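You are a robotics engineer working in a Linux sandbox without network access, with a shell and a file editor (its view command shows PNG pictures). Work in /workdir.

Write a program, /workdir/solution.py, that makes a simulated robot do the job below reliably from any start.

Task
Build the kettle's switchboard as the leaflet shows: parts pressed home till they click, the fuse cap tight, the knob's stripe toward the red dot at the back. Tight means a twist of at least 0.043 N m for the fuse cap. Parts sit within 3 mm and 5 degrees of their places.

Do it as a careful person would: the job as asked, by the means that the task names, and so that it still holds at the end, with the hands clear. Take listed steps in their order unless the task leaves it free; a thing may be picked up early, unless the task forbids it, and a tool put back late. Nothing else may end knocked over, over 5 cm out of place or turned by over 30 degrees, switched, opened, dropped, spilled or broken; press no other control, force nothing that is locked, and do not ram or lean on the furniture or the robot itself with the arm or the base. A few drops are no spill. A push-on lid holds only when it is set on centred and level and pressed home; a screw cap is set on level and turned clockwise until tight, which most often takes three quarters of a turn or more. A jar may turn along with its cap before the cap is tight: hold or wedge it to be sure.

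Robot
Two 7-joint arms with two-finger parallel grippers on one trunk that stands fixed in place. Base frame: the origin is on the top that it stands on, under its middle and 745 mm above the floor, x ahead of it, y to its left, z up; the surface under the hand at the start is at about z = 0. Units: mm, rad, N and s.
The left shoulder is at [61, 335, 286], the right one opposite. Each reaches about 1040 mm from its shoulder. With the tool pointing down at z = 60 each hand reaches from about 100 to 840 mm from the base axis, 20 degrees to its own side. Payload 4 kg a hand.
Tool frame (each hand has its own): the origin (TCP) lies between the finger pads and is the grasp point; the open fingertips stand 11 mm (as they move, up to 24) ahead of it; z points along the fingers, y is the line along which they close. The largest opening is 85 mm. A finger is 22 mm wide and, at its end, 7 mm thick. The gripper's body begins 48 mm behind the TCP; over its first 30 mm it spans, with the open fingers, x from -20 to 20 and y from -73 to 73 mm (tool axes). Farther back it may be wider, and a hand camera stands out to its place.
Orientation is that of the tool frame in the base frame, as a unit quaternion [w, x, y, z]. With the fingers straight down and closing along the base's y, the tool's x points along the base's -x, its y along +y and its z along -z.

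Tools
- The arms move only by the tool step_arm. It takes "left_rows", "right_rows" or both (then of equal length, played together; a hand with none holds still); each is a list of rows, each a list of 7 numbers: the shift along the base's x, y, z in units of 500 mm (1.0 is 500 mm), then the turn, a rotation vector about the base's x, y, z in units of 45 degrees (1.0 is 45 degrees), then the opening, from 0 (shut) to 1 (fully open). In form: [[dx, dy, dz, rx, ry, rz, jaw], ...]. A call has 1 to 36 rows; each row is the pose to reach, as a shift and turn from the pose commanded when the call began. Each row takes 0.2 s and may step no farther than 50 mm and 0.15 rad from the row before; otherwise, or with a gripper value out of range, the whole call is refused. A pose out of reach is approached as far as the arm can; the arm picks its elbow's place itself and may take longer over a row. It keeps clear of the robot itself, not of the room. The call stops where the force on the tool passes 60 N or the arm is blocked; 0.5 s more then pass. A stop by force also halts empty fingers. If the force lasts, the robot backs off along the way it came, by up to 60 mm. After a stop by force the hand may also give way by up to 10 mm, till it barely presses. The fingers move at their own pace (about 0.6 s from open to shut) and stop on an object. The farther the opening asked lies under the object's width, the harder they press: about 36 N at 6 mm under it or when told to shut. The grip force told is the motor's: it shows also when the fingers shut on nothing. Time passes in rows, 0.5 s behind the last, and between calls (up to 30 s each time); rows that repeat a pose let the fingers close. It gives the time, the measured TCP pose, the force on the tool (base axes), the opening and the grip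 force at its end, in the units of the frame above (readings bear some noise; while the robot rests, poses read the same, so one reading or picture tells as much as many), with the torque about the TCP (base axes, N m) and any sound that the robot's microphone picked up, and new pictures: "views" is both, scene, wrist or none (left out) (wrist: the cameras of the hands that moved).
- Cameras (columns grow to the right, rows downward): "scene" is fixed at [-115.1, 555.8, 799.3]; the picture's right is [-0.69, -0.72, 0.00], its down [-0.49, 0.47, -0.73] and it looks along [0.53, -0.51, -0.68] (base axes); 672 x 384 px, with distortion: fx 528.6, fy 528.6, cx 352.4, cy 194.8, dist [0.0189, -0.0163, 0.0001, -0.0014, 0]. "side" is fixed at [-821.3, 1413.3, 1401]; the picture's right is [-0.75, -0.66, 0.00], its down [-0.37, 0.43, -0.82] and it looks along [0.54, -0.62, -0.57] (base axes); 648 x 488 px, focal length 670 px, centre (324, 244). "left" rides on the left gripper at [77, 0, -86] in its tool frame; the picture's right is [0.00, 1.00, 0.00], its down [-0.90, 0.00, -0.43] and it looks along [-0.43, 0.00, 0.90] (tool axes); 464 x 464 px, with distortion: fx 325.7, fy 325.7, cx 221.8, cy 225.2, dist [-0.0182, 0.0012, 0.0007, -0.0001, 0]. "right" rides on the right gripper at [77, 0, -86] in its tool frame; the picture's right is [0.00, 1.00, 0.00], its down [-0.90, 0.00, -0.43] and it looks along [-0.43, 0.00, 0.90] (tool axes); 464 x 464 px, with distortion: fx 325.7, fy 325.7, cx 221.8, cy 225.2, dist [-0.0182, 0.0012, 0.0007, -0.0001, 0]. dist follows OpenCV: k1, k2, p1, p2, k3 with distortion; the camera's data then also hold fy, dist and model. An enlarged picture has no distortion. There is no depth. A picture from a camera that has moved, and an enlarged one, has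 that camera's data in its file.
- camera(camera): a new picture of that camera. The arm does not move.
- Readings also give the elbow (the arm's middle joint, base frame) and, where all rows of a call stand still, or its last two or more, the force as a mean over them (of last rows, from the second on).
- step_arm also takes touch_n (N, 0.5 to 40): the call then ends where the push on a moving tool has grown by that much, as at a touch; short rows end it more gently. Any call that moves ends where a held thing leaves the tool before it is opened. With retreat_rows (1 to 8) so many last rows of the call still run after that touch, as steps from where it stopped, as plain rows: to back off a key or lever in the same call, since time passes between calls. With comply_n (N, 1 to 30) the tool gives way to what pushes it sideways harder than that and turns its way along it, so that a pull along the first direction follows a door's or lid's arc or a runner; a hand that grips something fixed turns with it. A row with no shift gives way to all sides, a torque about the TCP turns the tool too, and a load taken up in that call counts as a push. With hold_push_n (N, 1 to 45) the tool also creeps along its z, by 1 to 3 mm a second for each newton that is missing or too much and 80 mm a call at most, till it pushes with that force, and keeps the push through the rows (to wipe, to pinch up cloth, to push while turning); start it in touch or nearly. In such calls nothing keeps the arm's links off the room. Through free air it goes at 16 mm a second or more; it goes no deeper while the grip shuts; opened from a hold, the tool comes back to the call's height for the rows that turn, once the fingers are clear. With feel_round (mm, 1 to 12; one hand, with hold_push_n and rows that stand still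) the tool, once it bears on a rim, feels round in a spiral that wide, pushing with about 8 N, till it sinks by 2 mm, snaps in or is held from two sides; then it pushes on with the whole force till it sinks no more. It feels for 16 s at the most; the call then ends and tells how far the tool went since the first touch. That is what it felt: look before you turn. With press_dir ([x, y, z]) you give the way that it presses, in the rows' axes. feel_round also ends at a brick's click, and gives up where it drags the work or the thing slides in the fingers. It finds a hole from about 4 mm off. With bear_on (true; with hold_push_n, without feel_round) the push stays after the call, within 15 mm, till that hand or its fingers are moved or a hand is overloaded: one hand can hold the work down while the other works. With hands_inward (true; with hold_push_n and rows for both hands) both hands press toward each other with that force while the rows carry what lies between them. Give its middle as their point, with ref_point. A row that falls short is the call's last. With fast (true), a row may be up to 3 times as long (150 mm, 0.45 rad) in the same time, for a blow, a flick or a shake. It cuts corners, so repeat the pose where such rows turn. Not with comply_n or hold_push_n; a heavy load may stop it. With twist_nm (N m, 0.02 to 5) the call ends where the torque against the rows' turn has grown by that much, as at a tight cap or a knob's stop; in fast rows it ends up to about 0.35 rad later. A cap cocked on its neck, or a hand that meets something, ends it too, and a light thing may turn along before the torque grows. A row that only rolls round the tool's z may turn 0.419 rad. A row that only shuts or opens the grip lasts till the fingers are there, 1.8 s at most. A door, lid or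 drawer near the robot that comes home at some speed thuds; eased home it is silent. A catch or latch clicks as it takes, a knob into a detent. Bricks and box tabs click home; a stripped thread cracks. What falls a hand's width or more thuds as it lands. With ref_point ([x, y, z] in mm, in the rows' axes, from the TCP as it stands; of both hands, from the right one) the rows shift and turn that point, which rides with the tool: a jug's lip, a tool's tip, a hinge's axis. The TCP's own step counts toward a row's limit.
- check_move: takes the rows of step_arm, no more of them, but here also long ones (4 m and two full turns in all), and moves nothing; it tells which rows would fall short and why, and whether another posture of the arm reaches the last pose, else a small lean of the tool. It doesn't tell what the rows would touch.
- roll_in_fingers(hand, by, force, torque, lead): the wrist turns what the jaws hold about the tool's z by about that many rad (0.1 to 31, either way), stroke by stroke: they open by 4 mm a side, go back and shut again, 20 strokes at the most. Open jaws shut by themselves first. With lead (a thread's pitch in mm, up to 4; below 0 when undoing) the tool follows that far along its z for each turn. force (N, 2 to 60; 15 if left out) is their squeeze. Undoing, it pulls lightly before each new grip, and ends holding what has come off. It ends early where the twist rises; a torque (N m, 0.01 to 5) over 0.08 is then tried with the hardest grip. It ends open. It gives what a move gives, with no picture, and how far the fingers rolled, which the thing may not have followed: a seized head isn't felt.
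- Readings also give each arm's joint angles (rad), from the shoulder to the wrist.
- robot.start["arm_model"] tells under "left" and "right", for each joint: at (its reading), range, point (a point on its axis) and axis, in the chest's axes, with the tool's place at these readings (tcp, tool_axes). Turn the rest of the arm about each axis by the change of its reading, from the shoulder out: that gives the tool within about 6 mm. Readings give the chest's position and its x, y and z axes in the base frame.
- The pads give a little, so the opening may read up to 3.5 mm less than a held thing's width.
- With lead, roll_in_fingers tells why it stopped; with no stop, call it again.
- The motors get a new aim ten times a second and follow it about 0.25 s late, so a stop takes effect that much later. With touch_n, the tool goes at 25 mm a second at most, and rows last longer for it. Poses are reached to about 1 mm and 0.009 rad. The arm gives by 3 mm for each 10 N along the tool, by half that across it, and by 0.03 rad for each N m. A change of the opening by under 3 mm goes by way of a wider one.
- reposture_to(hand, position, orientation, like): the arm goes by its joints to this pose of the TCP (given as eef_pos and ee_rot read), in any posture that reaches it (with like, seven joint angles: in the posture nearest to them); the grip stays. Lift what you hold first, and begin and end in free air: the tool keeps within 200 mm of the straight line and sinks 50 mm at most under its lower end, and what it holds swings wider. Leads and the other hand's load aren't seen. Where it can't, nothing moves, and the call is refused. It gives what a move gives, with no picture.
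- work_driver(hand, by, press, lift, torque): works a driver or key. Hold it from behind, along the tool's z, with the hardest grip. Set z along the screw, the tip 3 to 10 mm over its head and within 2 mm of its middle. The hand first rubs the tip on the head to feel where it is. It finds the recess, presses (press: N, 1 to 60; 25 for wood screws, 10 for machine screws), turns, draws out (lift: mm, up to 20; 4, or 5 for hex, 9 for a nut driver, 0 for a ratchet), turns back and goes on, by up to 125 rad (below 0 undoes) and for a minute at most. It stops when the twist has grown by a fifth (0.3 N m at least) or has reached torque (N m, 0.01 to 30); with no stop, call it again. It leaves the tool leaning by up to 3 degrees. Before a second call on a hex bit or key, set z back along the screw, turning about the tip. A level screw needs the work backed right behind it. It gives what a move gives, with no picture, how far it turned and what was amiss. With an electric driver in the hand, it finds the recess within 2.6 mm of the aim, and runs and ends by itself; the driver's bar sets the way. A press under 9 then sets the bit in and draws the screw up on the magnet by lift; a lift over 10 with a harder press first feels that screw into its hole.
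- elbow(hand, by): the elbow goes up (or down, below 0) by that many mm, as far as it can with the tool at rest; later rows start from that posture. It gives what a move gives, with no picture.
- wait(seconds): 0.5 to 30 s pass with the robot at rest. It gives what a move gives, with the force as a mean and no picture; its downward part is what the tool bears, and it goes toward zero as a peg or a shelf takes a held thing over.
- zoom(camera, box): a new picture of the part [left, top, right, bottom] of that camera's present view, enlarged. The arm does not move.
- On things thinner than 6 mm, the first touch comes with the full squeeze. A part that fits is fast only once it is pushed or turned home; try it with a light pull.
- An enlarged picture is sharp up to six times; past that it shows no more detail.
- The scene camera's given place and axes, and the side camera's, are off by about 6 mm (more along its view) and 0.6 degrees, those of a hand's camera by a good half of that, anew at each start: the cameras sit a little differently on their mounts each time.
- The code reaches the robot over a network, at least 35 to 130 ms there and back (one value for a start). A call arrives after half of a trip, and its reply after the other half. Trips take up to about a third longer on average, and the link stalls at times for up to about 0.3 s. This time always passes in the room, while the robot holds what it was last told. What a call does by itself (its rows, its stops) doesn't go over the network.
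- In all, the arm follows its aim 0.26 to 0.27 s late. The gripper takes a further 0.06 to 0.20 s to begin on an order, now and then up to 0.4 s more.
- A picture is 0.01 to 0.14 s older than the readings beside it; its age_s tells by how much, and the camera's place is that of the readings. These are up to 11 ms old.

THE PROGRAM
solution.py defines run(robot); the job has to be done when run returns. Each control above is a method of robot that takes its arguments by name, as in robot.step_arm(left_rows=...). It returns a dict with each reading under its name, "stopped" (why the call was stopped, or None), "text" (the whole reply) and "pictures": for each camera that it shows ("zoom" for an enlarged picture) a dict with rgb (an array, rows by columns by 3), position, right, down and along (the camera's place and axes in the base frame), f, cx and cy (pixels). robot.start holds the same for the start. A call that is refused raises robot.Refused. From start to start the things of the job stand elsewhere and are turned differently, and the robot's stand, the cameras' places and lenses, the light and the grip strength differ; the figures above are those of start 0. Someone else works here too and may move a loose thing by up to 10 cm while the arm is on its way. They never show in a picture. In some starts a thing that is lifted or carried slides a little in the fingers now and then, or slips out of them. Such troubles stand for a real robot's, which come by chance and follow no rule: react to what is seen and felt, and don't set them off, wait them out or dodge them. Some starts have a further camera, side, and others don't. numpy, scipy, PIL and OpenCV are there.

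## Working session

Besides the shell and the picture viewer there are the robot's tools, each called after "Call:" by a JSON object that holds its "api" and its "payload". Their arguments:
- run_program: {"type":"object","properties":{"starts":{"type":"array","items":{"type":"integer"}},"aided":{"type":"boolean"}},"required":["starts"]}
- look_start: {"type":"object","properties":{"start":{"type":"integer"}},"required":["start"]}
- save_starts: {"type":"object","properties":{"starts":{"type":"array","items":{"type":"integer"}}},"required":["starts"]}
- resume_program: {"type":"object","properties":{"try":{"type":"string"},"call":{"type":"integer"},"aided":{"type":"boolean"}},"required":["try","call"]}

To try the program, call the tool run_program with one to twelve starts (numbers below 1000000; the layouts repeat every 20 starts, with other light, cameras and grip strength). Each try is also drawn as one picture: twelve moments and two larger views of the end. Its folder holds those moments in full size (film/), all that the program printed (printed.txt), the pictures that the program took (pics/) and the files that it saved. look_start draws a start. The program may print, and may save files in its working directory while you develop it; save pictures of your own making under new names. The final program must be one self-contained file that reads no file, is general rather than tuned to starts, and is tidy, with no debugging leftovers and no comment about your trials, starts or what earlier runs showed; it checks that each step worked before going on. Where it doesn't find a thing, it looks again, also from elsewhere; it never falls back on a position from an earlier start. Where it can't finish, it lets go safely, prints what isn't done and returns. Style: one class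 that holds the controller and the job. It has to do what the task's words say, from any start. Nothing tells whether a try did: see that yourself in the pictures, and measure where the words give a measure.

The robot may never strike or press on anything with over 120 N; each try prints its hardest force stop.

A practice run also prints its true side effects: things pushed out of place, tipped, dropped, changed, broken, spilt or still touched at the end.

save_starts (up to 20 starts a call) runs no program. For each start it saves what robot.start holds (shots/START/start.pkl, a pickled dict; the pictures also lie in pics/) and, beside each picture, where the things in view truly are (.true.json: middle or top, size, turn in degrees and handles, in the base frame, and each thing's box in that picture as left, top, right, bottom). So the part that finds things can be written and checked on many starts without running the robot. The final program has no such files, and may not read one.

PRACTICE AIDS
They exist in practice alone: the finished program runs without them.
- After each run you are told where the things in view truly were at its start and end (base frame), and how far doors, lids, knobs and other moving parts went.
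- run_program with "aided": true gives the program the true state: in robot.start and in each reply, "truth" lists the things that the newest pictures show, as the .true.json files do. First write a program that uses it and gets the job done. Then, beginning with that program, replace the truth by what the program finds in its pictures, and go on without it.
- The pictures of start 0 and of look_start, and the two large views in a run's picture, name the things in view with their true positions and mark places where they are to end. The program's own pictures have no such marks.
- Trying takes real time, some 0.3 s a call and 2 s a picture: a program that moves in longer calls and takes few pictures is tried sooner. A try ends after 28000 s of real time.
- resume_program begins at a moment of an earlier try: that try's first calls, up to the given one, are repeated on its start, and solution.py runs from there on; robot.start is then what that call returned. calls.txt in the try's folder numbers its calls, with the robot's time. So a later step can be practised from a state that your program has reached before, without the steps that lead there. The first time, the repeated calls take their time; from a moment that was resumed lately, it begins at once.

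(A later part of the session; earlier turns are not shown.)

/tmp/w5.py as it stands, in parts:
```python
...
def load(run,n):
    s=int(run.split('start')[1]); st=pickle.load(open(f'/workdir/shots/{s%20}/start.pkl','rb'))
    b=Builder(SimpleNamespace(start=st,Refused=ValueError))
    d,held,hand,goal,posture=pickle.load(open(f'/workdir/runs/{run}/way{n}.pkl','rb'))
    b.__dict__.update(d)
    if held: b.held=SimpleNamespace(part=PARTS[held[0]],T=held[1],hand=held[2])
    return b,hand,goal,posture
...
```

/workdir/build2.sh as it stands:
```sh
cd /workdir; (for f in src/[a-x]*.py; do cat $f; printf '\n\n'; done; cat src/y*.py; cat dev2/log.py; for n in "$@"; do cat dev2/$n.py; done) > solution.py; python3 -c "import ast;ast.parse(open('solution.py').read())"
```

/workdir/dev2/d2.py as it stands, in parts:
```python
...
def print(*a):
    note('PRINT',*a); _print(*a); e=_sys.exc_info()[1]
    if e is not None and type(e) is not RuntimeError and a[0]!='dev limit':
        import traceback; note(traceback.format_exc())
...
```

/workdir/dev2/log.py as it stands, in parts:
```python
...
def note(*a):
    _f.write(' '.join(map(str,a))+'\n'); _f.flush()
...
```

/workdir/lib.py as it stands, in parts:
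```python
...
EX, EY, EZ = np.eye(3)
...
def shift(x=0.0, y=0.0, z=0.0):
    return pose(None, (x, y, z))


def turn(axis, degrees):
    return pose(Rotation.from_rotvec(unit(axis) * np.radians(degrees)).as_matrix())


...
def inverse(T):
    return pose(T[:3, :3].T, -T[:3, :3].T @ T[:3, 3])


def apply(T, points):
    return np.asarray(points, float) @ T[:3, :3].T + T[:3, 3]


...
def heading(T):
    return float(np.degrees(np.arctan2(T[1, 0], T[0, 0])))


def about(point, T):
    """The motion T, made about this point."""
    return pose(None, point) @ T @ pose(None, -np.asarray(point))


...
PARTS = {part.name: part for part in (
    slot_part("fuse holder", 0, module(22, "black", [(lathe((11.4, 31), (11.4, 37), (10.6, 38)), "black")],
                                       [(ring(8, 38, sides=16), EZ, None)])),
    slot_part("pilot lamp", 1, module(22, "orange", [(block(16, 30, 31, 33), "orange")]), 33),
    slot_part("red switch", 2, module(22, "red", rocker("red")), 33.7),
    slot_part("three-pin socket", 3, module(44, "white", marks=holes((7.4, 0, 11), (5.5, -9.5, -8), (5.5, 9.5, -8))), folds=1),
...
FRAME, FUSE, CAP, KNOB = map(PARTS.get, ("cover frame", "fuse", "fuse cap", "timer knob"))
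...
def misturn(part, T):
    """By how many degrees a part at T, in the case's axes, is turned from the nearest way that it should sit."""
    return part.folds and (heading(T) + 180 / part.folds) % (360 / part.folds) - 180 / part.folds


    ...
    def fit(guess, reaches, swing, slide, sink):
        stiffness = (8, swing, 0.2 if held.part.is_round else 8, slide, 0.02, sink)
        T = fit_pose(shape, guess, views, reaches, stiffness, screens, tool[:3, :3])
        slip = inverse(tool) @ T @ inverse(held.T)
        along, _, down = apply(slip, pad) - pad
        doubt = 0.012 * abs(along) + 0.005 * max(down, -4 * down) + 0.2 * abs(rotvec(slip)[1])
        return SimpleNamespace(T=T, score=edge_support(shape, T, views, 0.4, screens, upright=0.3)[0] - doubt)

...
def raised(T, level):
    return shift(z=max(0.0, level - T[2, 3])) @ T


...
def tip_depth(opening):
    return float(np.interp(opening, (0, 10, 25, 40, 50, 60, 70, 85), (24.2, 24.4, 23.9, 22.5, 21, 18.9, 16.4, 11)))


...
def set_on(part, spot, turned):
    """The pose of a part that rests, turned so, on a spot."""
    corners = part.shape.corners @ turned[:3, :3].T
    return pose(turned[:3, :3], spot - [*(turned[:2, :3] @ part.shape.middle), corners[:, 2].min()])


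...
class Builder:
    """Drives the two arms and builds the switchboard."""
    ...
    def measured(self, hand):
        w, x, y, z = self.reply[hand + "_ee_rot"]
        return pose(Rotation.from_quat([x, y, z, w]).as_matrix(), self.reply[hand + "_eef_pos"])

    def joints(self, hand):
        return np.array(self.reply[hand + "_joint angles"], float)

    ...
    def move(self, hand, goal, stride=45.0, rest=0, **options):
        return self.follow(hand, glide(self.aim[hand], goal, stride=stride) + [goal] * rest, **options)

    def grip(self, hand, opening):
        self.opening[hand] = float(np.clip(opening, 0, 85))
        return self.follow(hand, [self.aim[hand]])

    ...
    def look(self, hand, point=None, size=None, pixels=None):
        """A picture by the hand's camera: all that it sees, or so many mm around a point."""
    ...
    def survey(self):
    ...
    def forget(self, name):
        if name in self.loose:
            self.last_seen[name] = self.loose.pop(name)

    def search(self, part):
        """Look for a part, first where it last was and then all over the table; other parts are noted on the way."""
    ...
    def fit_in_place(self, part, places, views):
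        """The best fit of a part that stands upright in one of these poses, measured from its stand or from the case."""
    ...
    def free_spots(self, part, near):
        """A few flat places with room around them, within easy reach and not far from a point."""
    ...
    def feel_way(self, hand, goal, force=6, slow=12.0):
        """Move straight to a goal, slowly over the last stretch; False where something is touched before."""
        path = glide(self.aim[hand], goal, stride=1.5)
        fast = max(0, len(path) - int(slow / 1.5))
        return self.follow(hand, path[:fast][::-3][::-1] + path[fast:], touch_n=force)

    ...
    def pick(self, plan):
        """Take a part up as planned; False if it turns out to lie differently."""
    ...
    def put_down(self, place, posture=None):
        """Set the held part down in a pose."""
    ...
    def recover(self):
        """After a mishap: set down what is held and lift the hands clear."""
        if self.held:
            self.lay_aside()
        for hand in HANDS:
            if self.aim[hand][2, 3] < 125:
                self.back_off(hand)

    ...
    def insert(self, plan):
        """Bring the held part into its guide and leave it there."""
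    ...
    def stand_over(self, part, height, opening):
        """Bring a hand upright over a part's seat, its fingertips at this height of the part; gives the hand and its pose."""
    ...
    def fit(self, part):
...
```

Call:
{"api": "run_program", "payload": {"starts": [40,41,42,43,44,45,46,47,48,49]}}

```text
start 40: the program ran to its end; ended at 610 s after 370 calls; force stops 0; side effects: none; picture: runs/032_start40/film.png
truly, at the start (base frame, mm): fuse middle [435.0, 300.0, 27.0], turned -90.0 degrees; fuse holder middle [531.0, 170.0, 19.0], turned -51.0 degrees; pilot lamp middle [224.0, -214.0, 26.0], turned -64.0 degrees; red switch middle [342.0, -228.0, 26.0], turned 14.0 degrees; three-pin socket middle [489.0, 315.0, 25.0], turned 88.0 degrees; white switch middle [198.0, 206.0, 26.0], turned -34.0 degrees; two-pin socket middle [483.0, 385.0, 16.0], turned 70.0 degrees; timer unit middle [443.0, -255.0, 30.0], turned 48.0 degrees; cover frame middle [255.0, -10.0, 24.0], turned -90.0 degrees; fuse cap middle [418.0, 328.0, 20.0], turned -97.0 degrees; timer knob middle [283.0, -394.0, 9.0], turned -89.0 degrees; night light middle [476.0, -362.0, 34.0], turned -108.0 degrees; switchboard case middle [380.0, -10.0, 34.0], turned -90.0 degrees; green work board middle [340.0, -10.0, 14.0], turned -90.0 degrees; leaflet middle [610.0, -110.0, 133.0], turned -90.0 degrees
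truly, at the end (base frame, mm): fuse middle [380.0, 91.0, 70.0], turned -119.0 degrees; fuse holder middle [380.0, 91.0, 58.0], turned -90.0 degrees; pilot lamp middle [380.0, 68.0, 56.0], turned -90.0 degrees; red switch middle [380.0, 45.0, 56.0], turned 90.0 degrees; three-pin socket middle [380.0, 12.0, 55.0], turned -90.0 degrees; white switch middle [380.0, -22.0, 56.0], turned -90.0 degrees; two-pin socket middle [380.0, -55.0, 55.0], turned -90.0 degrees; timer unit middle [380.0, -100.0, 60.0], turned -90.0 degrees; cover frame middle [380.0, -10.0, 64.0], turned -90.0 degrees; fuse cap middle [380.0, 91.0, 81.0], turned -114.0 degrees; timer knob middle [380.0, -100.0, 79.0], turned -91.0 degrees; night light middle [380.0, -55.0, 79.0], turned -90.0 degrees
The switchboard is built.

start 41: the program ran to its end; ended at 617 s after 373 calls; force stops 0; side effects: none; picture: runs/032_start41/film.png
truly, at the start (base frame, mm): fuse middle [435.0, 300.0, 27.0], turned -90.0 degrees; fuse holder middle [409.0, 221.0, 28.0], turned 47.0 degrees; pilot lamp middle [403.0, -190.0, 26.0], turned 104.0 degrees; red switch middle [281.0, -251.0, 26.0], turned -62.0 degrees; three-pin socket middle [355.0, 354.0, 25.0], turned 90.0 degrees; white switch middle [213.0, 225.0, 26.0], turned 146.0 degrees; two-pin socket middle [172.0, 28.0, 20.0], turned 81.0 degrees; timer unit middle [131.0, -258.0, 21.0], turned -10.0 degrees; cover frame middle [255.0, -10.0, 24.0], turned -90.0 degrees; fuse cap middle [335.0, 245.0, 20.0], turned -158.0 degrees; timer knob middle [299.0, -323.0, 18.0], turned -99.0 degrees; night light middle [383.0, -303.0, 34.0], turned -100.0 degrees; leaflet middle [610.0, -110.0, 133.0], turned -90.0 degrees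; switchboard case middle [380.0, -10.0, 34.0], turned -90.0 degrees; green work board middle [340.0, -10.0, 14.0], turned -90.0 degrees
truly, at the end (base frame, mm): fuse middle [380.0, 91.0, 70.0], turned -119.0 degrees; fuse holder middle [380.0, 91.0, 58.0], turned 90.0 degrees; pilot lamp middle [380.0, 68.0, 56.0], turned 90.0 degrees; red switch middle [380.0, 46.0, 56.0], turned -91.0 degrees; three-pin socket middle [380.0, 12.0, 55.0], turned -90.0 degrees; white switch middle [380.0, -22.0, 56.0], turned 90.0 degrees; two-pin socket middle [380.0, -55.0, 55.0], turned 90.0 degrees; timer unit middle [380.0, -100.0, 60.0], turned -90.0 degrees; cover frame middle [380.0, -10.0, 64.0], turned -90.0 degrees; fuse cap middle [380.0, 91.0, 81.0], turned -156.0 degrees; timer knob middle [380.0, -100.0, 79.0], turned -90.0 degrees; night light middle [380.0, -56.0, 79.0], turned -90.0 degrees
The switchboard is built.

start 42: the program ran to its end; ended at 891 s after 505 calls; force stops 0; side effects: none; picture: runs/032_start42/film.png
truly, at the start (base frame, mm): fuse middle [435.0, 200.0, 27.0], turned -90.0 degrees; fuse holder middle [258.0, 219.0, 28.0], turned -5.0 degrees; pilot lamp middle [374.0, -367.0, 26.0], turned 36.0 degrees; red switch middle [335.0, -295.0, 26.0], turned -72.0 degrees; three-pin socket middle [642.0, 141.0, 16.0], turned -100.0 degrees; white switch middle [299.0, 141.0, 26.0], turned -179.0 degrees; two-pin socket middle [531.0, 74.0, 16.0], turned 51.0 degrees; timer unit middle [169.0, -316.0, 26.0], turned -122.0 degrees; cover frame middle [255.0, -110.0, 24.0], turned -90.0 degrees; fuse cap middle [377.0, 285.0, 10.0], turned -1.0 degrees; timer knob middle [319.0, -387.0, 18.0], turned -117.0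 degrees; night light middle [333.0, -449.0, 34.0], turned 95.0 degrees; leaflet middle [606.0, -200.0, 133.0], turned -91.0 degrees; switchboard case middle [380.0, -110.0, 34.0], turned -90.0 degrees; green work board middle [340.0, -110.0, 14.0], turned -90.0 degrees
truly, at the end (base frame, mm): fuse middle [380.0, -9.0, 70.0], turned -120.0 degrees; fuse holder middle [380.0, -9.0, 58.0], turned -90.0 degrees; pilot lamp middle [380.0, -32.0, 56.0], turned 90.0 degrees; red switch middle [380.0, -54.0, 56.0], turned -90.0 degrees; three-pin socket middle [380.0, -88.0, 55.0], turned -90.0 degrees; white switch middle [380.0, -122.0, 56.0], turned 90.0 degrees; two-pin socket middle [380.0, -155.0, 55.0], turned 90.0 degrees; timer unit middle [381.0, -200.0, 60.0], turned -90.0 degrees; cover frame middle [380.0, -110.0, 64.0], turned -90.0 degrees; fuse cap middle [380.0, -9.0, 81.0], turned 91.0 degrees; timer knob middle [381.0, -200.0, 79.0], turned -92.0 degrees; night light middle [380.0, -155.0, 79.0], turned -90.0 degrees
Trouble with the fuse holder: it has turned in the fingers.
The timer knob sits at its depth, but its catch was not heard to take.
The timer knob sits at its depth, but its catch was not heard to take.
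The switchboard is built.

start 43: the program ran to its end; ended at 638 s after 361 calls; force stops 0; side effects: none; picture: runs/032_start43/film.png
truly, at the start (base frame, mm): fuse middle [435.0, 200.0, 27.0], turned -90.0 degrees; fuse holder middle [152.0, -46.0, 19.0], turned 142.0 degrees; pilot lamp middle [505.0, -479.0, 21.0], turned 71.0 degrees; red switch middle [387.0, -305.0, 26.0], turned 130.0 degrees; three-pin socket middle [517.0, 275.0, 16.0], turned -17.0 degrees; white switch middle [199.0, 109.0, 26.0], turned 60.0 degrees; two-pin socket middle [340.0, 284.0, 20.0], turned 66.0 degrees; timer unit middle [165.0, -235.0, 25.0], turned -112.0 degrees; cover frame middle [255.0, -110.0, 24.0], turned -90.0 degrees; fuse cap middle [337.0, 134.0, 20.0], turned 55.0 degrees; timer knob middle [397.0, -418.0, 18.0], turned 133.0 degrees; night light middle [193.0, -429.0, 34.0], turned 103.0 degrees; switchboard case middle [380.0, -110.0, 34.0], turned -90.0 degrees; green work board middle [340.0, -110.0, 14.0], turned -90.0 degrees; leaflet middle [610.0, -210.0, 133.0], turned -90.0 degrees
truly, at the end (base frame, mm): fuse middle [380.0, -10.0, 70.0], turned -111.0 degrees; fuse holder middle [380.0, -9.0, 58.0], turned 90.0 degrees; pilot lamp middle [380.0, -32.0, 56.0], turned 90.0 degrees; red switch middle [380.0, -54.0, 56.0], turned -90.0 degrees; three-pin socket middle [380.0, -88.0, 55.0], turned -90.0 degrees; white switch middle [381.0, -122.0, 56.0], turned 90.0 degrees; two-pin socket middle [380.0, -155.0, 55.0], turned -90.0 degrees; timer unit middle [380.0, -200.0, 60.0], turned -90.0 degrees; cover frame middle [380.0, -110.0, 64.0], turned -90.0 degrees; fuse cap middle [380.0, -9.0, 81.0], turned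 -5.0 degrees; timer knob middle [380.0, -200.0, 79.0], turned -92.0 degrees; night light middle [380.0, -156.0, 79.0], turned 90.0 degrees; steeping pan middle [295.0, 820.0, 25.0], turned -90.0 degrees
The switchboard is built.

start 44: the program ran to its end; ended at 596 s after 356 calls; force stops 0; side effects: none; picture: runs/032_start44/film.png
truly, at the start (base frame, mm): fuse middle [435.0, 200.0, 27.0], turned -90.0 degrees; fuse holder middle [326.0, 275.0, 19.0], turned 93.0 degrees; pilot lamp middle [339.0, -375.0, 26.0], turned -16.0 degrees; red switch middle [345.0, -310.0, 26.0], turned -90.0 degrees; three-pin socket middle [127.0, -16.0, 16.0], turned -42.0 degrees; white switch middle [322.0, 89.0, 26.0], turned 115.0 degrees; two-pin socket middle [262.0, 278.0, 20.0], turned -102.0 degrees; timer unit middle [310.0, -468.0, 30.0], turned -47.0 degrees; cover frame middle [255.0, -110.0, 24.0], turned -90.0 degrees; fuse cap middle [381.0, 174.0, 20.0], turned 100.0 degrees; timer knob middle [390.0, -403.0, 18.0], turned -111.0 degrees; night light middle [432.0, -327.0, 34.0], turned -141.0 degrees; switchboard case middle [380.0, -110.0, 34.0], turned -90.0 degrees; green work board middle [340.0, -110.0, 14.0], turned -90.0 degrees; leaflet middle [611.0, -132.0, 133.0], turned -90.0 degrees
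truly, at the end (base frame, mm): fuse middle [381.0, -9.0, 70.0], turned -89.0 degrees; fuse holder middle [381.0, -9.0, 58.0], turned 90.0 degrees; pilot lamp middle [381.0, -32.0, 56.0], turned 90.0 degrees; red switch middle [381.0, -54.0, 56.0], turned -90.0 degrees; three-pin socket middle [381.0, -88.0, 55.0], turned -90.0 degrees; white switch middle [381.0, -121.0, 56.0], turned 90.0 degrees; two-pin socket middle [381.0, -155.0, 55.0], turned -90.0 degrees; timer unit middle [380.0, -200.0, 60.0], turned -90.0 degrees; cover frame middle [381.0, -110.0, 64.0], turned -90.0 degrees; fuse cap middle [381.0, -9.0, 81.0], turned 56.0 degrees; timer knob middle [380.0, -200.0, 79.0], turned -89.0 degrees; night light middle [381.0, -155.0, 79.0], turned -90.0 degrees
The switchboard is built.

start 45: the program ran to its end; ended at 627 s after 378 calls; force stops 0; side effects: none; picture: runs/032_start45/film.png
truly, at the start (base frame, mm): fuse middle [385.0, 200.0, 27.0], turned -90.0 degrees; fuse holder middle [78.0, 110.0, 19.0], turned -146.0 degrees; pilot lamp middle [190.0, -337.0, 26.0], turned -38.0 degrees; red switch middle [303.0, -280.0, 26.0], turned -109.0 degrees; three-pin socket middle [178.0, 166.0, 25.0], turned -112.0 degrees; white switch middle [188.0, 86.0, 26.0], turned -175.0 degrees; two-pin socket middle [180.0, 233.0, 25.0], turned 177.0 degrees; timer unit middle [312.0, -345.0, 30.0], turned -61.0 degrees; cover frame middle [205.0, -110.0, 24.0], turned -90.0 degrees; fuse cap middle [257.0, 213.0, 20.0], turned 111.0 degrees; timer knob middle [404.0, -335.0, 18.0], turned -52.0 degrees; night light middle [409.0, -517.0, 25.0], turned -159.0 degrees; leaflet middle [559.0, -197.0, 133.0], turned -90.0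 degrees; switchboard case middle [330.0, -110.0, 34.0], turned -90.0 degrees; green work board middle [290.0, -110.0, 14.0], turned -90.0 degrees
truly, at the end (base frame, mm): fuse middle [330.0, -9.0, 70.0], turned -114.0 degrees; fuse holder middle [330.0, -9.0, 58.0], turned -90.0 degrees; pilot lamp middle [330.0, -31.0, 56.0], turned -90.0 degrees; red switch middle [330.0, -54.0, 56.0], turned -90.0 degrees; three-pin socket middle [330.0, -88.0, 55.0], turned -90.0 degrees; white switch middle [331.0, -121.0, 56.0], turned 90.0 degrees; two-pin socket middle [330.0, -155.0, 55.0], turned -90.0 degrees; timer unit middle [330.0, -199.0, 60.0], turned -90.0 degrees; cover frame middle [330.0, -110.0, 64.0], turned -90.0 degrees; fuse cap middle [330.0, -9.0, 81.0], turned 93.0 degrees; timer knob middle [330.0, -199.0, 79.0], turned -91.0 degrees; night light middle [330.0, -154.0, 79.0], turned -90.0 degrees; steeping pan middle [245.0, 820.0, 25.0], turned -90.0 degrees
The switchboard is built.

start 46: the program ran to its end; ended at 631 s after 368 calls; force stops 0; side effects: none; picture: runs/032_start46/film.png
truly, at the start (base frame, mm): fuse middle [385.0, 200.0, 27.0], turned -90.0 degrees; fuse holder middle [398.0, 127.0, 28.0], turned -151.0 degrees; pilot lamp middle [104.0, -30.0, 17.0], turned 4.0 degrees; red switch middle [321.0, -311.0, 26.0], turned 46.0 degrees; three-pin socket middle [379.0, 286.0, 16.0], turned -31.0 degrees; white switch middle [155.0, 49.0, 26.0], turned -158.0 degrees; two-pin socket middle [115.0, 189.0, 20.0], turned 21.0 degrees; timer unit middle [400.0, -327.0, 30.0], turned -73.0 degrees; cover frame middle [205.0, -110.0, 24.0], turned -90.0 degrees; fuse cap middle [229.0, 142.0,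 20.0], turned -177.0 degrees; timer knob middle [343.0, -415.0, 18.0], turned 131.0 degrees; night light middle [287.0, -472.0, 34.0], turned -175.0 degrees; switchboard case middle [330.0, -110.0, 34.0], turned -90.0 degrees; green work board middle [290.0, -110.0, 14.0], turned -90.0 degrees; leaflet middle [564.0, -282.0, 133.0], turned -91.0 degrees
truly, at the end (base frame, mm): fuse middle [330.0, -9.0, 70.0], turned -119.0 degrees; fuse holder middle [330.0, -9.0, 58.0], turned -90.0 degrees; pilot lamp middle [330.0, -32.0, 56.0], turned -90.0 degrees; red switch middle [331.0, -54.0, 56.0], turned 91.0 degrees; three-pin socket middle [330.0, -88.0, 55.0], turned -90.0 degrees; white switch middle [330.0, -122.0, 56.0], turned 90.0 degrees; two-pin socket middle [330.0, -155.0, 55.0], turned -90.0 degrees; timer unit middle [330.0, -200.0, 60.0], turned -90.0 degrees; cover frame middle [330.0, -110.0, 64.0], turned -90.0 degrees; fuse cap middle [330.0, -9.0, 81.0], turned 168.0 degrees; timer knob middle [330.0, -200.0, 79.0], turned -86.0 degrees; night light middle [330.0, -155.0, 79.0], turned -90.0 degrees; steeping pan middle [245.0, 820.0, 25.0], turned -90.0 degrees; leaflet middle [564.0, -282.0, 133.0], turned -91.0 degrees
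The switchboard is built.

start 47: the program ran to its end; ended at 902 s after 509 calls; force stops 0; side effects: none; picture: runs/032_start47/film.png
truly, at the start (base frame, mm): fuse middle [435.0, 350.0, 27.0], turned -90.0 degrees; fuse holder middle [400.0, 361.0, 28.0], turned -179.0 degrees; pilot lamp middle [336.0, -294.0, 26.0], turned -65.0 degrees; red switch middle [378.0, -222.0, 26.0], turned -167.0 degrees; three-pin socket middle [158.0, 106.0, 16.0], turned -57.0 degrees; white switch middle [168.0, 229.0, 17.0], turned -31.0 degrees; two-pin socket middle [576.0, 300.0, 16.0], turned 174.0 degrees; timer unit middle [303.0, -142.0, 30.0], turned 151.0 degrees; cover frame middle [255.0, 40.0, 24.0], turned -90.0 degrees; fuse cap middle [261.0, 304.0, 20.0], turned 144.0 degrees; timer knob middle [272.0, -328.0, 18.0], turned -157.0 degrees; night light middle [401.0, -365.0, 25.0], turned 173.0 degrees; switchboard case middle [380.0, 40.0, 34.0], turned -90.0 degrees; green work board middle [340.0, 40.0, 14.0], turned -90.0 degrees; leaflet middle [608.0, -65.0, 133.0], turned -91.0 degrees
truly, at the end (base frame, mm): fuse middle [380.0, 141.0, 70.0], turned 32.0 degrees; fuse holder middle [380.0, 141.0, 58.0], turned 90.0 degrees; pilot lamp middle [380.0, 118.0, 56.0], turned -90.0 degrees; red switch middle [380.0, 96.0, 56.0], turned -90.0 degrees; three-pin socket middle [380.0, 62.0, 55.0], turned -90.0 degrees; white switch middle [380.0, 29.0, 56.0], turned -89.0 degrees; two-pin socket middle [380.0, -5.0, 55.0], turned 90.0 degrees; timer unit middle [380.0, -50.0, 60.0], turned -90.0 degrees; cover frame middle [380.0, 40.0, 64.0], turned -90.0 degrees; fuse cap middle [380.0, 141.0, 81.0], turned 127.0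 degrees; timer knob middle [380.0, -50.0, 79.0], turned -90.0 degrees; night light middle [380.0, -5.0, 79.0], turned -90.0 degrees
Trouble with the three-pin socket: it has left the fingers.
Trouble with the cover frame: it has left the fingers.
Trouble with the fuse: it has left the fingers.
Trouble with the fuse: it is not where it was seen.
Trouble with the fuse: the fingers did not close on it as they should.
Trouble with the fuse: the fingers did not close on it as they should.
The switchboard is built.

start 48: the program ran to its end; ended at 651 s after 397 calls; force stops 0; side effects: none; picture: runs/032_start48/film.png
truly, at the start (base frame, mm): fuse middle [435.0, 200.0, 27.0], turned -90.0 degrees; fuse holder middle [259.0, 151.0, 28.0], turned 2.0 degrees; pilot lamp middle [432.0, -508.0, 17.0], turned -152.0 degrees; red switch middle [357.0, -285.0, 26.0], turned 17.0 degrees; three-pin socket middle [528.0, 108.0, 16.0], turned -25.0 degrees; white switch middle [266.0, 75.0, 26.0], turned 165.0 degrees; two-pin socket middle [414.0, 255.0, 25.0], turned -91.0 degrees; timer unit middle [326.0, -432.0, 30.0], turned -142.0 degrees; cover frame middle [255.0, -110.0, 24.0], turned -90.0 degrees; fuse cap middle [292.0, 284.0, 11.0], turned 55.0 degrees; timer knob middle [415.0, -350.0, 18.0], turned -144.0 degrees; night light middle [134.0, -360.0, 23.0], turned 175.0 degrees; leaflet middle [609.0, -241.0, 133.0], turned -89.0 degrees; switchboard case middle [380.0, -110.0, 34.0], turned -90.0 degrees; green work board middle [340.0, -110.0, 14.0], turned -90.0 degrees
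truly, at the end (base frame, mm): fuse middle [380.0, -9.0, 70.0], turned -90.0 degrees; fuse holder middle [380.0, -9.0, 58.0], turned -90.0 degrees; pilot lamp middle [380.0, -32.0, 56.0], turned -90.0 degrees; red switch middle [380.0, -54.0, 56.0], turned 90.0 degrees; three-pin socket middle [380.0, -88.0, 55.0], turned -90.0 degrees; white switch middle [380.0, -122.0, 56.0], turned 90.0 degrees; two-pin socket middle [380.0, -155.0, 55.0], turned -90.0 degrees; timer unit middle [380.0, -200.0, 60.0], turned -90.0 degrees; cover frame middle [380.0, -110.0, 64.0], turned -90.0 degrees; fuse cap middle [380.0, -9.0, 81.0], turned 18.0 degrees; timer knob middle [380.0, -200.0, 79.0], turned -90.0 degrees; night light middle [380.0, -156.0, 80.0], turned 90.0 degrees; steeping pan middle [295.0, 820.0, 25.0], turned -90.0 degrees
The switchboard is built.

start 49: the program ran to its end; ended at 610 s after 353 calls; force stops 0; side effects: none; picture: runs/032_start49/film.png
truly, at the start (base frame, mm): fuse middle [385.0, 200.0, 27.0], turned -90.0 degrees; fuse holder middle [433.0, 153.0, 28.0], turned -99.0 degrees; pilot lamp middle [505.0, -469.0, 17.0], turned 56.0 degrees; red switch middle [227.0, -266.0, 26.0], turned -64.0 degrees; three-pin socket middle [98.0, -184.0, 16.0], turned -105.0 degrees; white switch middle [163.0, 115.0, 26.0], turned 164.0 degrees; two-pin socket middle [302.0, 281.0, 20.0], turned -131.0 degrees; timer unit middle [290.0, -459.0, 30.0], turned 57.0 degrees; cover frame middle [205.0, -110.0, 24.0], turned -90.0 degrees; fuse cap middle [338.0, 159.0, 20.0], turned 144.0 degrees; timer knob middle [338.0, -394.0, 18.0], turned -26.0 degrees; night light middle [426.0, -301.0, 34.0], turned -81.0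 degrees; leaflet middle [560.0, -210.0, 133.0], turned -90.0 degrees; switchboard case middle [330.0, -110.0, 34.0], turned -90.0 degrees; green work board middle [290.0, -110.0, 14.0], turned -90.0 degrees
truly, at the end (base frame, mm): fuse middle [330.0, -9.0, 70.0], turned -89.0 degrees; fuse holder middle [330.0, -9.0, 58.0], turned -90.0 degrees; pilot lamp middle [330.0, -31.0, 56.0], turned 90.0 degrees; red switch middle [330.0, -54.0, 56.0], turned -90.0 degrees; three-pin socket middle [330.0, -88.0, 55.0], turned -90.0 degrees; white switch middle [330.0, -121.0, 56.0], turned 90.0 degrees; two-pin socket middle [330.0, -155.0, 55.0], turned 90.0 degrees; timer unit middle [330.0, -199.0, 60.0], turned -90.0 degrees; cover frame middle [330.0, -110.0, 64.0], turned -90.0 degrees; fuse cap middle [330.0, -9.0, 81.0], turned 137.0 degrees; timer knob middle [330.0, -199.0, 79.0], turned -91.0 degrees; night light middle [330.0, -155.0, 79.0], turned -90.0 degrees; steeping pan middle [245.0, 820.0, 25.0], turned -90.0 degrees
The switchboard is built.
```

```bash
cd /workdir; tail -75 runs/032_start42/calls.txt | awk '{printf "%s:%s:%s ", $1,$2,substr($4,1,4)}'; echo; grep -h "heard" runs/029_start*/log.txt runs/027_start*/log.txt | grep -o "heard: [^|]*" | cut -c1-70 | sed 's/ e=.*//; s/[0-9.]\+/N/g' | sort | uniq -c | sort -rn | head; for r in 029_start19 029_start16 029_start5; do awk '/fuse cap done/{p=1} /timer knob done/{p=0} p' runs/$r/log.txt | grep -v zoom | tail -9 | sed -e 's/ M=\[[^]]*\]//' -e 's/ q=\[[^]]*\]//' -e 's/cpu=[0-9.]* //' -e 's/_dropping<//' -e 's/ e=\[.*//' -e 's/, /,/g' -e 's/stopped in row.*heard/heard/' | grep "heard\|fit_in" | cut -c1-200; done
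```

```text
431:787.3:step 432:788.5:step 433:791.0:step 434:792.2:step 435:793.1:step 436:794.4:step 437:795.8:step 438:797.0:step 439:798.0:step 440:800.5:step 441:801.8:step 442:802.6:step 443:802.7:zoom 444:803.0:zoom 445:804.4:step 446:805.6:step 447:808.1:step 448:809.1:step 449:809.9:step 450:811.2:step 451:812.2:step 452:813.5:step 453:814.5:step 454:816.7:step 455:818.0:step 456:818.8:step 457:819.8:step 458:822.3:step 459:823.4:step 460:824.2:step 461:825.5:step 462:826.5:step 463:827.8:step 464:828.8:step 465:831.2:step 466:832.5:step 467:833.3:step 468:834.3:step 469:836.8:step 470:837.8:step 471:838.6:step 472:839.9:step 473:840.9:step 474:842.1:step 475:843.2:step 476:845.6:step 477:846.9:step 478:847.9:step 479:848.0:zoom 480:848.3:zoom 481:854.4:step 482:854.5:zoom 483:855.6:step 484:858.7:step 485:860.5:step 486:861.9:step 487:866.9:step 488:868.8:step 489:868.9:zoom 490:870.3:step 491:872.1:step 492:872.3:zoom 493:872.4:zoom 494:873.9:step 495:876.1:step 496:877.2:step 497:878.4:step 498:880.3:step 499:881.3:step 500:884.9:step 501:886.4:step 502:887.4:step 503:887.5:zoom 504:887.8:zoom 505:891.1:step 
    106 heard: snap
      7 heard: snap 
      5 heard: thud
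      1 heard: thud 
      1 heard: snap, pop
#391 t=703.3 step right 8 feel_way {'touch_n': 13.0} p=[330.2,-150.0,111.2] F=[0.5,0.7,1.2] w=0.0 heard: snap | stopped in row 8 (right hand): the force on the tool changed by as much as was asked; th
>> fit_in_place timer knob sup 0.80 col 0.91 [0.2,0.3,-0.0] tilt 0.0 yaw -0.2
#514 t=912.1 step left 8 feel_way {'touch_n': 13.0} p=[330.8,-149.6,111.1] F=[-1.4,2.6,8.2] w=0.1 heard: snap
>> fit_in_place timer knob sup 0.84 col 0.88 [0.1,-0.1,0.0] tilt 0.0 yaw 0.2
#531 t=905.6 step right 8 feel_way {'touch_n': 13.0} p=[330.5,-200.7,111.6] F=[0.2,0.4,0.8] w=0.0 heard: snap | stopped in row 8 (right hand): the force on the tool changed by as much as was asked; th
>> fit_in_place timer knob sup 0.79 col 0.85 [-0.3,-0.1,0.0] tilt 0.0 yaw -0.7
```

```bash
cd /workdir && cat > dev2/knob.py <<'EOF'

LIMIT=5000
_look2=Builder.look
def _lk(self,*a,**k):
    v=_look2(self,*a,**k)
    if getattr(self,'_knob',0):
        for t in self.truth or []:
            if t['name']=='timer knob': note('   true',{k:t[k] for k in t if k in('middle','turn_deg','turn','turned')} or t)
    return v
Builder.look=_lk
def _build(self):
    self.survey(); self.fit(PARTS['timer unit']); rng=np.random.default_rng(1); self._knob=1
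    for i in range(9):
        self._tries={}; note('>> CYCLE',i); self.fit(KNOB); note('>> SOUNDS',self.sounds[-4:])
        self.built.remove(KNOB.name); T=self.case@KNOB.seat; self.loose[KNOB.name]=T
        hand,tool=self.stand_over(KNOB,21,37); self.feel_way(hand,shift(z=-13)@tool); self.grip(hand,0)
        self.held=SimpleNamespace(hand=hand,part=KNOB,T=inverse(self.measured(hand))@T,width=25.3,sure=True); self.forget(KNOB.name)
        n=len(self.sounds); self.move(hand,shift(z=30)@self.aim[hand],stride=3); note('>> PULL',self.sounds[n:])
        spots=self.free_spots(KNOB,T[:3,3])
        try: self.put_down(set_on(KNOB,spots[i%2],turn(EZ,heading(T)+rng.uniform(-70,70))))
        except RuntimeError as e: print(e); self.recover()
Builder.build=_build
EOF
sh build2.sh d2 knob; python3 -c "
import json,glob
print(json.load(open(glob.glob('/workdir/shots/2/pics/*.true.json')[0]))[0] if isinstance(json.load(open(glob.glob('/workdir/shots/2/pics/*.true.json')[0])),list) else list(json.load(open(glob.glob('/workdir/shots/2/pics/*.true.json')[0])).items())[:1])" | cut -c1-400
```

```text
[('time_s', 0.0)]
```

Call:
{"api": "run_program", "payload": {"starts": [42,46,15], "aided": true}}

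```text
start 42: the program ran to its end; ended at 929 s after 596 calls; force stops 0; side effects: none; picture: runs/033_start42/film.png
truly, at the start (base frame, mm): fuse middle [435.0, 200.0, 27.0], turned -90.0 degrees; fuse holder middle [258.0, 219.0, 28.0], turned -5.0 degrees; pilot lamp middle [374.0, -367.0, 26.0], turned 36.0 degrees; red switch middle [335.0, -295.0, 26.0], turned -72.0 degrees; three-pin socket middle [642.0, 141.0, 16.0], turned -100.0 degrees; white switch middle [299.0, 141.0, 26.0], turned -179.0 degrees; two-pin socket middle [531.0, 74.0, 16.0], turned 51.0 degrees; timer unit middle [169.0, -316.0, 26.0], turned -122.0 degrees; cover frame middle [255.0, -110.0, 24.0], turned -90.0 degrees; fuse cap middle [377.0, 285.0, 10.0], turned -1.0 degrees; timer knob middle [319.0, -387.0, 18.0], turned -117.0 degrees; night light middle [333.0, -449.0, 34.0], turned 95.0 degrees; leaflet middle [606.0, -200.0, 133.0], turned -91.0 degrees; switchboard case middle [380.0, -110.0, 34.0], turned -90.0 degrees; green work board middle [340.0, -110.0, 14.0], turned -90.0 degrees
truly, at the end (base frame, mm): fuse middle [435.0, 200.0, 27.0], turned -90.0 degrees; fuse holder middle [258.0, 219.0, 28.0], turned -5.0 degrees; pilot lamp middle [374.0, -367.0, 26.0], turned 36.0 degrees; red switch middle [335.0, -295.0, 26.0], turned -72.0 degrees; three-pin socket middle [642.0, 141.0, 16.0], turned -100.0 degrees; white switch middle [299.0, 141.0, 26.0], turned -179.0 degrees; two-pin socket middle [531.0, 74.0, 16.0], turned 51.0 degrees; timer unit middle [390.0, 105.0, 30.0], turned -90.0 degrees; cover frame middle [255.0, -110.0, 24.0], turned -90.0 degrees; fuse cap middle [377.0, 285.0, 10.0], turned -1.0 degrees;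 timer knob middle [390.0, 105.0, 49.0], turned -93.0 degrees; night light middle [333.0, -449.0, 34.0], turned 95.0 degrees; switchboard case middle [380.0, -110.0, 34.0], turned -90.0 degrees; green work board middle [340.0, -110.0, 14.0], turned -90.0 degrees; leaflet middle [606.0, -200.0, 133.0], turned -91.0 degrees
the way with it is barred
Trouble with the timer knob: it is not where it was seen.
Trouble with the timer knob: it is not where it was seen.
Trouble with the timer knob: it is not where it was seen.
Trouble with the timer knob: it is not where it was seen.
Trouble with the timer knob: it is not where it was seen.
Trouble with the timer knob: it is not where it was seen.
Trouble with the timer knob: it is not where it was seen.
Trouble with the timer knob: it is not where it was seen.
Trouble with the timer knob: it is not where it was seen.
Trouble with the timer knob: it is not where it was seen.
Trouble with the timer knob: it is not where it was seen.
dev limit

start 46: the program ran to its end; ended at 719 s after 438 calls; force stops 0; side effects: none; picture: runs/033_start46/film.png
truly, at the start (base frame, mm): fuse middle [385.0, 200.0, 27.0], turned -90.0 degrees; fuse holder middle [398.0, 127.0, 28.0], turned -151.0 degrees; pilot lamp middle [104.0, -30.0, 17.0], turned 4.0 degrees; red switch middle [321.0, -311.0, 26.0], turned 46.0 degrees; three-pin socket middle [379.0, 286.0, 16.0], turned -31.0 degrees; white switch middle [155.0, 49.0, 26.0], turned -158.0 degrees; two-pin socket middle [115.0, 189.0, 20.0], turned 21.0 degrees; timer unit middle [400.0, -327.0, 30.0], turned -73.0 degrees; cover frame middle [205.0, -110.0, 24.0], turned -90.0 degrees; fuse cap middle [229.0, 142.0, 20.0], turned -177.0 degrees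; timer knob middle [343.0, -415.0, 18.0], turned 131.0 degrees; night light middle [287.0, -472.0, 34.0], turned -175.0 degrees; switchboard case middle [330.0, -110.0, 34.0], turned -90.0 degrees; green work board middle [290.0, -110.0, 14.0], turned -90.0 degrees; leaflet middle [564.0, -282.0, 133.0], turned -91.0 degrees
truly, at the end (base frame, mm): fuse middle [385.0, 200.0, 27.0], turned -90.0 degrees; fuse holder middle [398.0, 127.0, 28.0], turned -151.0 degrees; pilot lamp middle [104.0, -30.0, 17.0], turned 4.0 degrees; red switch middle [321.0, -311.0, 26.0], turned 46.0 degrees; three-pin socket middle [379.0, 286.0, 16.0], turned -31.0 degrees; white switch middle [155.0, 49.0, 26.0], turned -158.0 degrees; two-pin socket middle [115.0, 189.0, 20.0], turned 21.0 degrees; timer unit middle [458.0, -421.0, 30.0], turned -93.0 degrees; cover frame middle [205.0, -110.0, 24.0], turned -90.0 degrees; fuse cap middle [229.0, 142.0, 20.0], turned -177.0 degrees; timer knob middle [449.0, -419.0, 14.0], turned -93.0 degrees; night light middle [287.0, -472.0, 34.0], turned -175.0 degrees; green work board middle [290.0, -110.0, 14.0], turned -90.0 degrees; switchboard case middle [330.0, -110.0, 34.0], turned -90.0 degrees; leaflet middle [566.0, -281.0, 133.0], turned -91.0 degrees
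the way with it is barred
Trouble with the timer knob: the fingers did not close on it as they should.
Trouble with the timer knob: no hand can get at it.
Trouble with the timer knob: no hand can get at it.
Trouble with the timer knob: it is not where it was seen.
Trouble with the timer knob: it is not where it was seen.
Trouble with the timer knob: it is not where it was seen.
Trouble with the timer knob: it is not where it was seen.
Trouble with the timer knob: it is not where it was seen.
Trouble with the timer knob: it is not where it was seen.
dev limit

start 15: the program ran to its end; ended at 872 s after 546 calls; force stops 0; side effects: none; picture: runs/033_start15/film.png
truly, at the start (base frame, mm): fuse middle [435.0, 300.0, 27.0], turned -90.0 degrees; fuse holder middle [145.0, 56.0, 11.0], turned -5.0 degrees; pilot lamp middle [58.0, -84.0, 17.0], turned -114.0 degrees; red switch middle [372.0, -248.0, 26.0], turned -54.0 degrees; three-pin socket middle [234.0, 331.0, 25.0], turned 109.0 degrees; white switch middle [227.0, 188.0, 26.0], turned -132.0 degrees; two-pin socket middle [191.0, 256.0, 25.0], turned 35.0 degrees; timer unit middle [365.0, -312.0, 30.0], turned 97.0 degrees; cover frame middle [255.0, -10.0, 24.0], turned -90.0 degrees; fuse cap middle [313.0, 306.0, 20.0], turned -172.0 degrees; timer knob middle [415.0, -392.0, 13.0], turned -79.0 degrees; night light middle [475.0, -228.0, 34.0], turned -30.0 degrees; switchboard case middle [380.0, -10.0, 34.0], turned -90.0 degrees; green work board middle [340.0, -10.0, 14.0], turned -90.0 degrees; leaflet middle [610.0, -110.0, 133.0], turned -90.0 degrees
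truly, at the end (base frame, mm): fuse middle [435.0, 300.0, 27.0], turned -90.0 degrees; fuse holder middle [145.0, 56.0, 11.0], turned -5.0 degrees; red switch middle [372.0, -248.0, 26.0], turned -54.0 degrees; three-pin socket middle [234.0, 331.0, 25.0], turned 109.0 degrees; two-pin socket middle [191.0, 256.0, 25.0], turned 36.0 degrees; timer unit middle [291.0, -221.0, 30.0], turned -139.0 degrees; cover frame middle [255.0, -10.0, 24.0], turned -90.0 degrees; fuse cap middle [313.0, 306.0, 20.0], turned -172.0 degrees; timer knob middle [291.0, -221.0, 50.0], turned -139.0 degrees; night light middle [475.0, -228.0, 34.0], turned -30.0 degrees; green work board middle [340.0, -10.0, 14.0], turned -90.0 degrees; switchboard case middle [380.0, -10.0, 34.0], turned -90.0 degrees; leaflet middle [610.0, -110.0, 133.0], turned -90.0 degrees
The timer knob sits at its depth, but its catch was not heard to take.
Trouble with the timer knob: it is not where it was seen.
Trouble with the timer knob: it is not where it was seen.
Trouble with the timer knob: it is not where it was seen.
Trouble with the timer knob: it is not where it was seen.
Trouble with the timer knob: it is not where it was seen.
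Trouble with the timer knob: it is not where it was seen.
Trouble with the timer knob: it is not where it was seen.
Trouble with the timer knob: it is not where it was seen.
Trouble with the timer knob: it is not where it was seen.
Trouble with the timer knob: it is not to be seen.
dev limit
```

```bash
cd /workdir && for r in 033_start42 033_start46 033_start15; do echo == $r; awk '/timer unit done/{p=1} /Trouble/{if(p)exit} p' runs/$r/log.txt | grep "heard\|fit_in\|true\|CYCLE\|PULL\|reseat\|PRINT" | sed -e 's/ M=\[[^]]*\]//' -e 's/ q=\[[^]]*\]//' -e 's/cpu=[0-9.]* //' -e 's/ e=\[.*//' -e 's/, /,/g' -e 's/| stopped in row.*//' | uniq | cut -c1-150 | head -34; done
```

```text
== 033_start42
>> CYCLE 0
   true {'name': 'timer knob','centre': [319.0,-387.0,18.0],'size': [25.0,25.0,17.0],'yaw': -117.0,'tilt': 0,'foot_top_z': [9.0,26.0]}
   true {'name': 'timer knob','centre': [380.0,-197.0,110.0],'size': [25.0,25.0,17.0],'yaw': -90.0,'tilt': 0,'foot_top_z': [101.0,118.0]}
   true {'name': 'timer knob','centre': [379.0,-200.0,93.0],'size': [25.0,25.0,17.0],'yaw': -90.0,'tilt': 0,'foot_top_z': [85.0,102.0]}
#142 t=223.9 step right 8 feel_way<press {'touch_n': 13.0} p=[380.3,-199.5,111.2] F=[0.0,-0.3,9.5] w=0.0 heard: snap
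   true {'name': 'timer knob','centre': [380.0,-200.0,79.0],'size': [25.0,25.0,17.0],'yaw': -92.0,'tilt': 0,'foot_top_z': [70.0,87.0]}
>> fit_in_place timer knob sup 0.82 col 0.91 [-0.1,0.1,-0.0] tilt 0.0 yaw -2.4
#150 t=232.6 step right 1 grip<_build  p=[379.9,-199.9,101.4] F=[-0.9,-0.8,-0.3] w=25.0 heard: pop
>> PULL []
PRINT the way with it is barred
>> CYCLE 1
   true {'name': 'timer knob','centre': [390.0,105.0,49.0],'size': [25.0,25.0,17.0],'yaw': -93.0,'tilt': 0,'foot_top_z': [40.0,57.0]}
== 033_start46
>> CYCLE 0
   true {'name': 'timer knob','centre': [343.0,-415.0,18.0],'size': [25.0,25.0,17.0],'yaw': 131.0,'tilt': 0,'foot_top_z': [9.0,26.0]}
   true {'name': 'timer knob','centre': [330.0,-198.0,110.0],'size': [25.0,25.0,17.0],'yaw': -91.0,'tilt': 1,'foot_top_z': [101.0,118.0]}
   true {'name': 'timer knob','centre': [329.0,-200.0,93.0],'size': [25.0,25.0,17.0],'yaw': -89.0,'tilt': 0,'foot_top_z': [85.0,102.0]}
#113 t=165.4 step right 8 feel_way<press {'touch_n': 13.0} p=[331.3,-199.5,111.2] F=[-0.7,-2.6,8.0] w=0.0 heard: snap
   true {'name': 'timer knob','centre': [330.0,-200.0,79.0],'size': [25.0,25.0,17.0],'yaw': -90.0,'tilt': 0,'foot_top_z': [70.0,87.0]}
>> fit_in_place timer knob sup 0.86 col 0.90 [-0.4,0.2,-0.0] tilt 0.0 yaw 0.7
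#122 t=176.7 step right 11 _build<_run_code  p=[331.4,-199.4,131.5] F=[0.2,-1.5,-1.1] w=25.2 heard: pop
>> PULL ['pop']
PRINT the way with it is barred
>> CYCLE 1
   true {'name': 'timer knob','centre': [307.0,103.0,49.0],'size': [25.0,25.0,17.0],'yaw': -90.0,'tilt': 0,'foot_top_z': [40.0,57.0]}
== 033_start15
>> CYCLE 0
   true {'name': 'timer knob','centre': [415.0,-392.0,13.0],'size': [25.0,25.0,17.0],'yaw': -79.0,'tilt': 24,'foot_top_z': [-1.0,27.0]}
   true {'name': 'timer knob','centre': [382.0,-101.0,111.0],'size': [25.0,25.0,17.0],'yaw': -93.0,'tilt': 5,'foot_top_z': [101.0,120.0]}
   true {'name': 'timer knob','centre': [381.0,-100.0,93.0],'size': [25.0,25.0,17.0],'yaw': -90.0,'tilt': 3,'foot_top_z': [84.0,102.0]}
   true {'name': 'timer knob','centre': [380.0,-100.0,93.0],'size': [25.0,25.0,17.0],'yaw': -90.0,'tilt': 3,'foot_top_z': [84.0,102.0]}
   true {'name': 'timer knob','centre': [381.0,-98.0,93.0],'size': [25.0,25.0,17.0],'yaw': -90.0,'tilt': 2,'foot_top_z': [84.0,102.0]}
#127 t=186.5 step right 8 feel_way<press {'touch_n': 13.0} p=[379.5,-99.9,111.1] F=[-1.7,0.6,9.5] w=0.0 heard: snap
   true {'name': 'timer knob','centre': [380.0,-100.0,79.0],'size': [25.0,25.0,17.0],'yaw': -88.0,'tilt': 0,'foot_top_z': [70.0,87.0]}
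>> fit_in_place timer knob sup 0.76 col 0.90 [0.3,-0.2,0.0] tilt 0.0 yaw 1.8
#136 t=197.9 step right 11 _build<_run_code  p=[379.3,-99.4,130.7] F=[0.2,-0.1,1.2] w=25.2 heard: pop
>> PULL ['pop']
   true {'name': 'timer knob','centre': [272.0,-234.0,53.0],'size': [25.0,25.0,17.0],'yaw': -87.0,'tilt': 0,'foot_top_z': [44.0,61.0]}
>> CYCLE 1
   true {'name': 'timer knob','centre': [274.0,-232.0,18.0],'size': [25.0,25.0,17.0],'yaw': -88.0,'tilt': 0,'foot_top_z': [9.0,26.0]}
   true {'name': 'timer knob','centre': [381.0,-102.0,111.0],'size': [25.0,25.0,17.0],'yaw': -90.0,'tilt': 0,'foot_top_z': [102.0,120.0]}
   true {'name': 'timer knob','centre': [380.0,-99.0,94.0],'size': [25.0,25.0,17.0],'yaw': -90.0,'tilt': 0,'foot_top_z': [85.0,102.0]}
#162 t=243.2 step left 8 feel_way<press {'touch_n': 13.0} p=[380.3,-100.3,111.3] F=[-1.4,2.0,8.1] w=0.0 heard: snap
   true {'name': 'timer knob','centre': [380.0,-100.0,79.0],'size': [25.0,25.0,17.0],'yaw': -87.0,'tilt': 0,'foot_top_z': [70.0,87.0]}
>> fit_in_place timer knob sup 0.73 col 0.89 [0.1,-0.2,0.0] tilt 0.0 yaw 3.0
#171 t=254.7 step left 11 _build<_run_code  p=[380.4,-99.8,130.6] F=[0.1,-0.3,-0.1] w=25.6 heard: pop
>> PULL ['pop']
   true {'name': 'timer knob','centre': [308.0,-328.0,53.0],'size': [25.0,25.0,17.0],'yaw': -24.0,'tilt': 0,'foot_top_z': [44.0,61.0]}
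>> CYCLE 2
   true {'name': 'timer knob','centre': [308.0,-328.0,18.0],'size': [25.0,25.0,17.0],'yaw': -27.0,'tilt': 0,'foot_top_z': [9.0,26.0]}
   true {'name': 'timer knob','centre': [383.0,-97.0,110.0],'size': [25.0,25.0,17.0],'yaw': -90.0,'tilt': 0,'foot_top_z': [101.0,118.0]}
   true {'name': 'timer knob','centre': [381.0,-100.0,94.0],'size': [25.0,25.0,17.0],'yaw': -91.0,'tilt': 0,'foot_top_z': [85.0,103.0]}
   true {'name': 'timer knob','centre': [381.0,-100.0,94.0],'size': [25.0,25.0,17.0],'yaw': -91.0,'tilt': 0,'foot_top_z': [86.0,103.0]}
#195 t=292.3 step left 8 feel_way<press {'touch_n': 13.0} p=[380.0,-99.8,111.3] F=[-2.0,2.0,6.5] w=0.3 heard: snap
   true {'name': 'timer knob','centre': [380.0,-100.0,79.0],'size': [25.0,25.0,17.0],'yaw': -94.0,'tilt': 0,'foot_top_z': [70.0,87.0]}
>> fit_in_place timer knob sup 0.79 col 0.92 [0.0,-0.1,0.0] tilt 0.0 yaw -4.0
#200 t=296.3 step left 1 stand_over<reseat  p=[380.2,-100.8,139.8] F=[0.6,0.4,0.7] w=0.3 
#201 t=297.6 step left 3 stand_over<reseat  p=[378.8,-100.8,114.3] F=[0.6,0.9,-0.8] w=34.6 
#202 t=300.0 step left 9 feel_way<reseat {'touch_n': 6} p=[378.9,-99.7,100.2] F=[0.5,-0.7,-1.0] w=34.6 
#203 t=301.0 step left 1 grip<reseat  p=[379.7,-99.9,100.3] F=[2.1,0.3,-0.6] w=25.0 heard: pop
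```

```bash
cd /workdir && cat > dev2/knob.py <<'EOF'

LIMIT=5000
def _see(self,hand,tag):
    self.move(hand,raised(self.aim[hand],138),stride=15); seat=self.case@KNOB.seat
    views=[self.look(hand,apply(seat,KNOB.shape.middle),63)]
    f=self.fit_in_place(KNOB,[shift(z=h)@seat@turn(EZ,a) for h in (0,1.5,3) for a in (0,)],views); t=[t for t in self.truth if t['name']=='timer knob'][0]
    note('@@',tag,f"est {misturn(KNOB,inverse(self.case)@f.T):.1f} h {(f.T-seat)[2,3]:.1f} true {t['yaw']+90} z {t['foot_top_z'][0]} tilt {t['tilt']}",self.sounds[1:]); return f.T
def _push(self,kind,force):
    o={'flat':0,'open':10,'corner':0}[kind]
    hand,tool=self.stand_over(KNOB,17+12,o)
    if kind=='corner':
        corner=np.array([10.5,6.5,tip_depth(0)]); c=apply(tool,corner); top=apply(tool,(0,0,tip_depth(0)))
        tool=shift(*(top-c))@tool@about(corner,turn(EY,-5)@turn(EX,5)); self.move(hand,tool,stride=8,rest=1)
    self.feel_way(hand,shift(z=-12-4)@tool,force=force,slow=12); self.move(hand,tool,stride=8); return hand
def _build(self):
    self.survey(); self.fit(PARTS['timer unit']); rng=np.random.default_rng()
    for _ in range(5):
        if KNOB.name not in self.loose: self.search(KNOB)
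        plan=self.plan(KNOB)
        if self.pick(plan):
            if plan.goal.seat is not None: break
            self.put_down(plan.goal.T,plan.second_posture)
    for i in range(6):
        self.insert(plan); hand=plan.hand; T=_see(self,hand,'released')
        if len(self.sounds)>1: return
        for kind in rng.permutation(['flat','open','corner']) if i<5 else ():
            hand=_push(self,kind,2); T=_see(self,hand,kind)
            if len(self.sounds)>1: return
        if i==5: _see(self,_push(self,'corner',13),'cornerfull'); return
        self.loose[KNOB.name]=T; hand,tool=self.stand_over(KNOB,25,37); self.feel_way(hand,shift(z=-15)@tool); self.grip(hand,0)
        self.held=SimpleNamespace(hand=hand,part=KNOB,T=inverse(self.measured(hand))@T,width=25.3,sure=True); self.forget(KNOB.name)
        self.move(hand,shift(z=30)@self.aim[hand],stride=5); plan.hand=hand; plan.second_posture=self.joints(hand)
Builder.build=_build
EOF
sh build2.sh d2 knob
```

```text
(no output)
```

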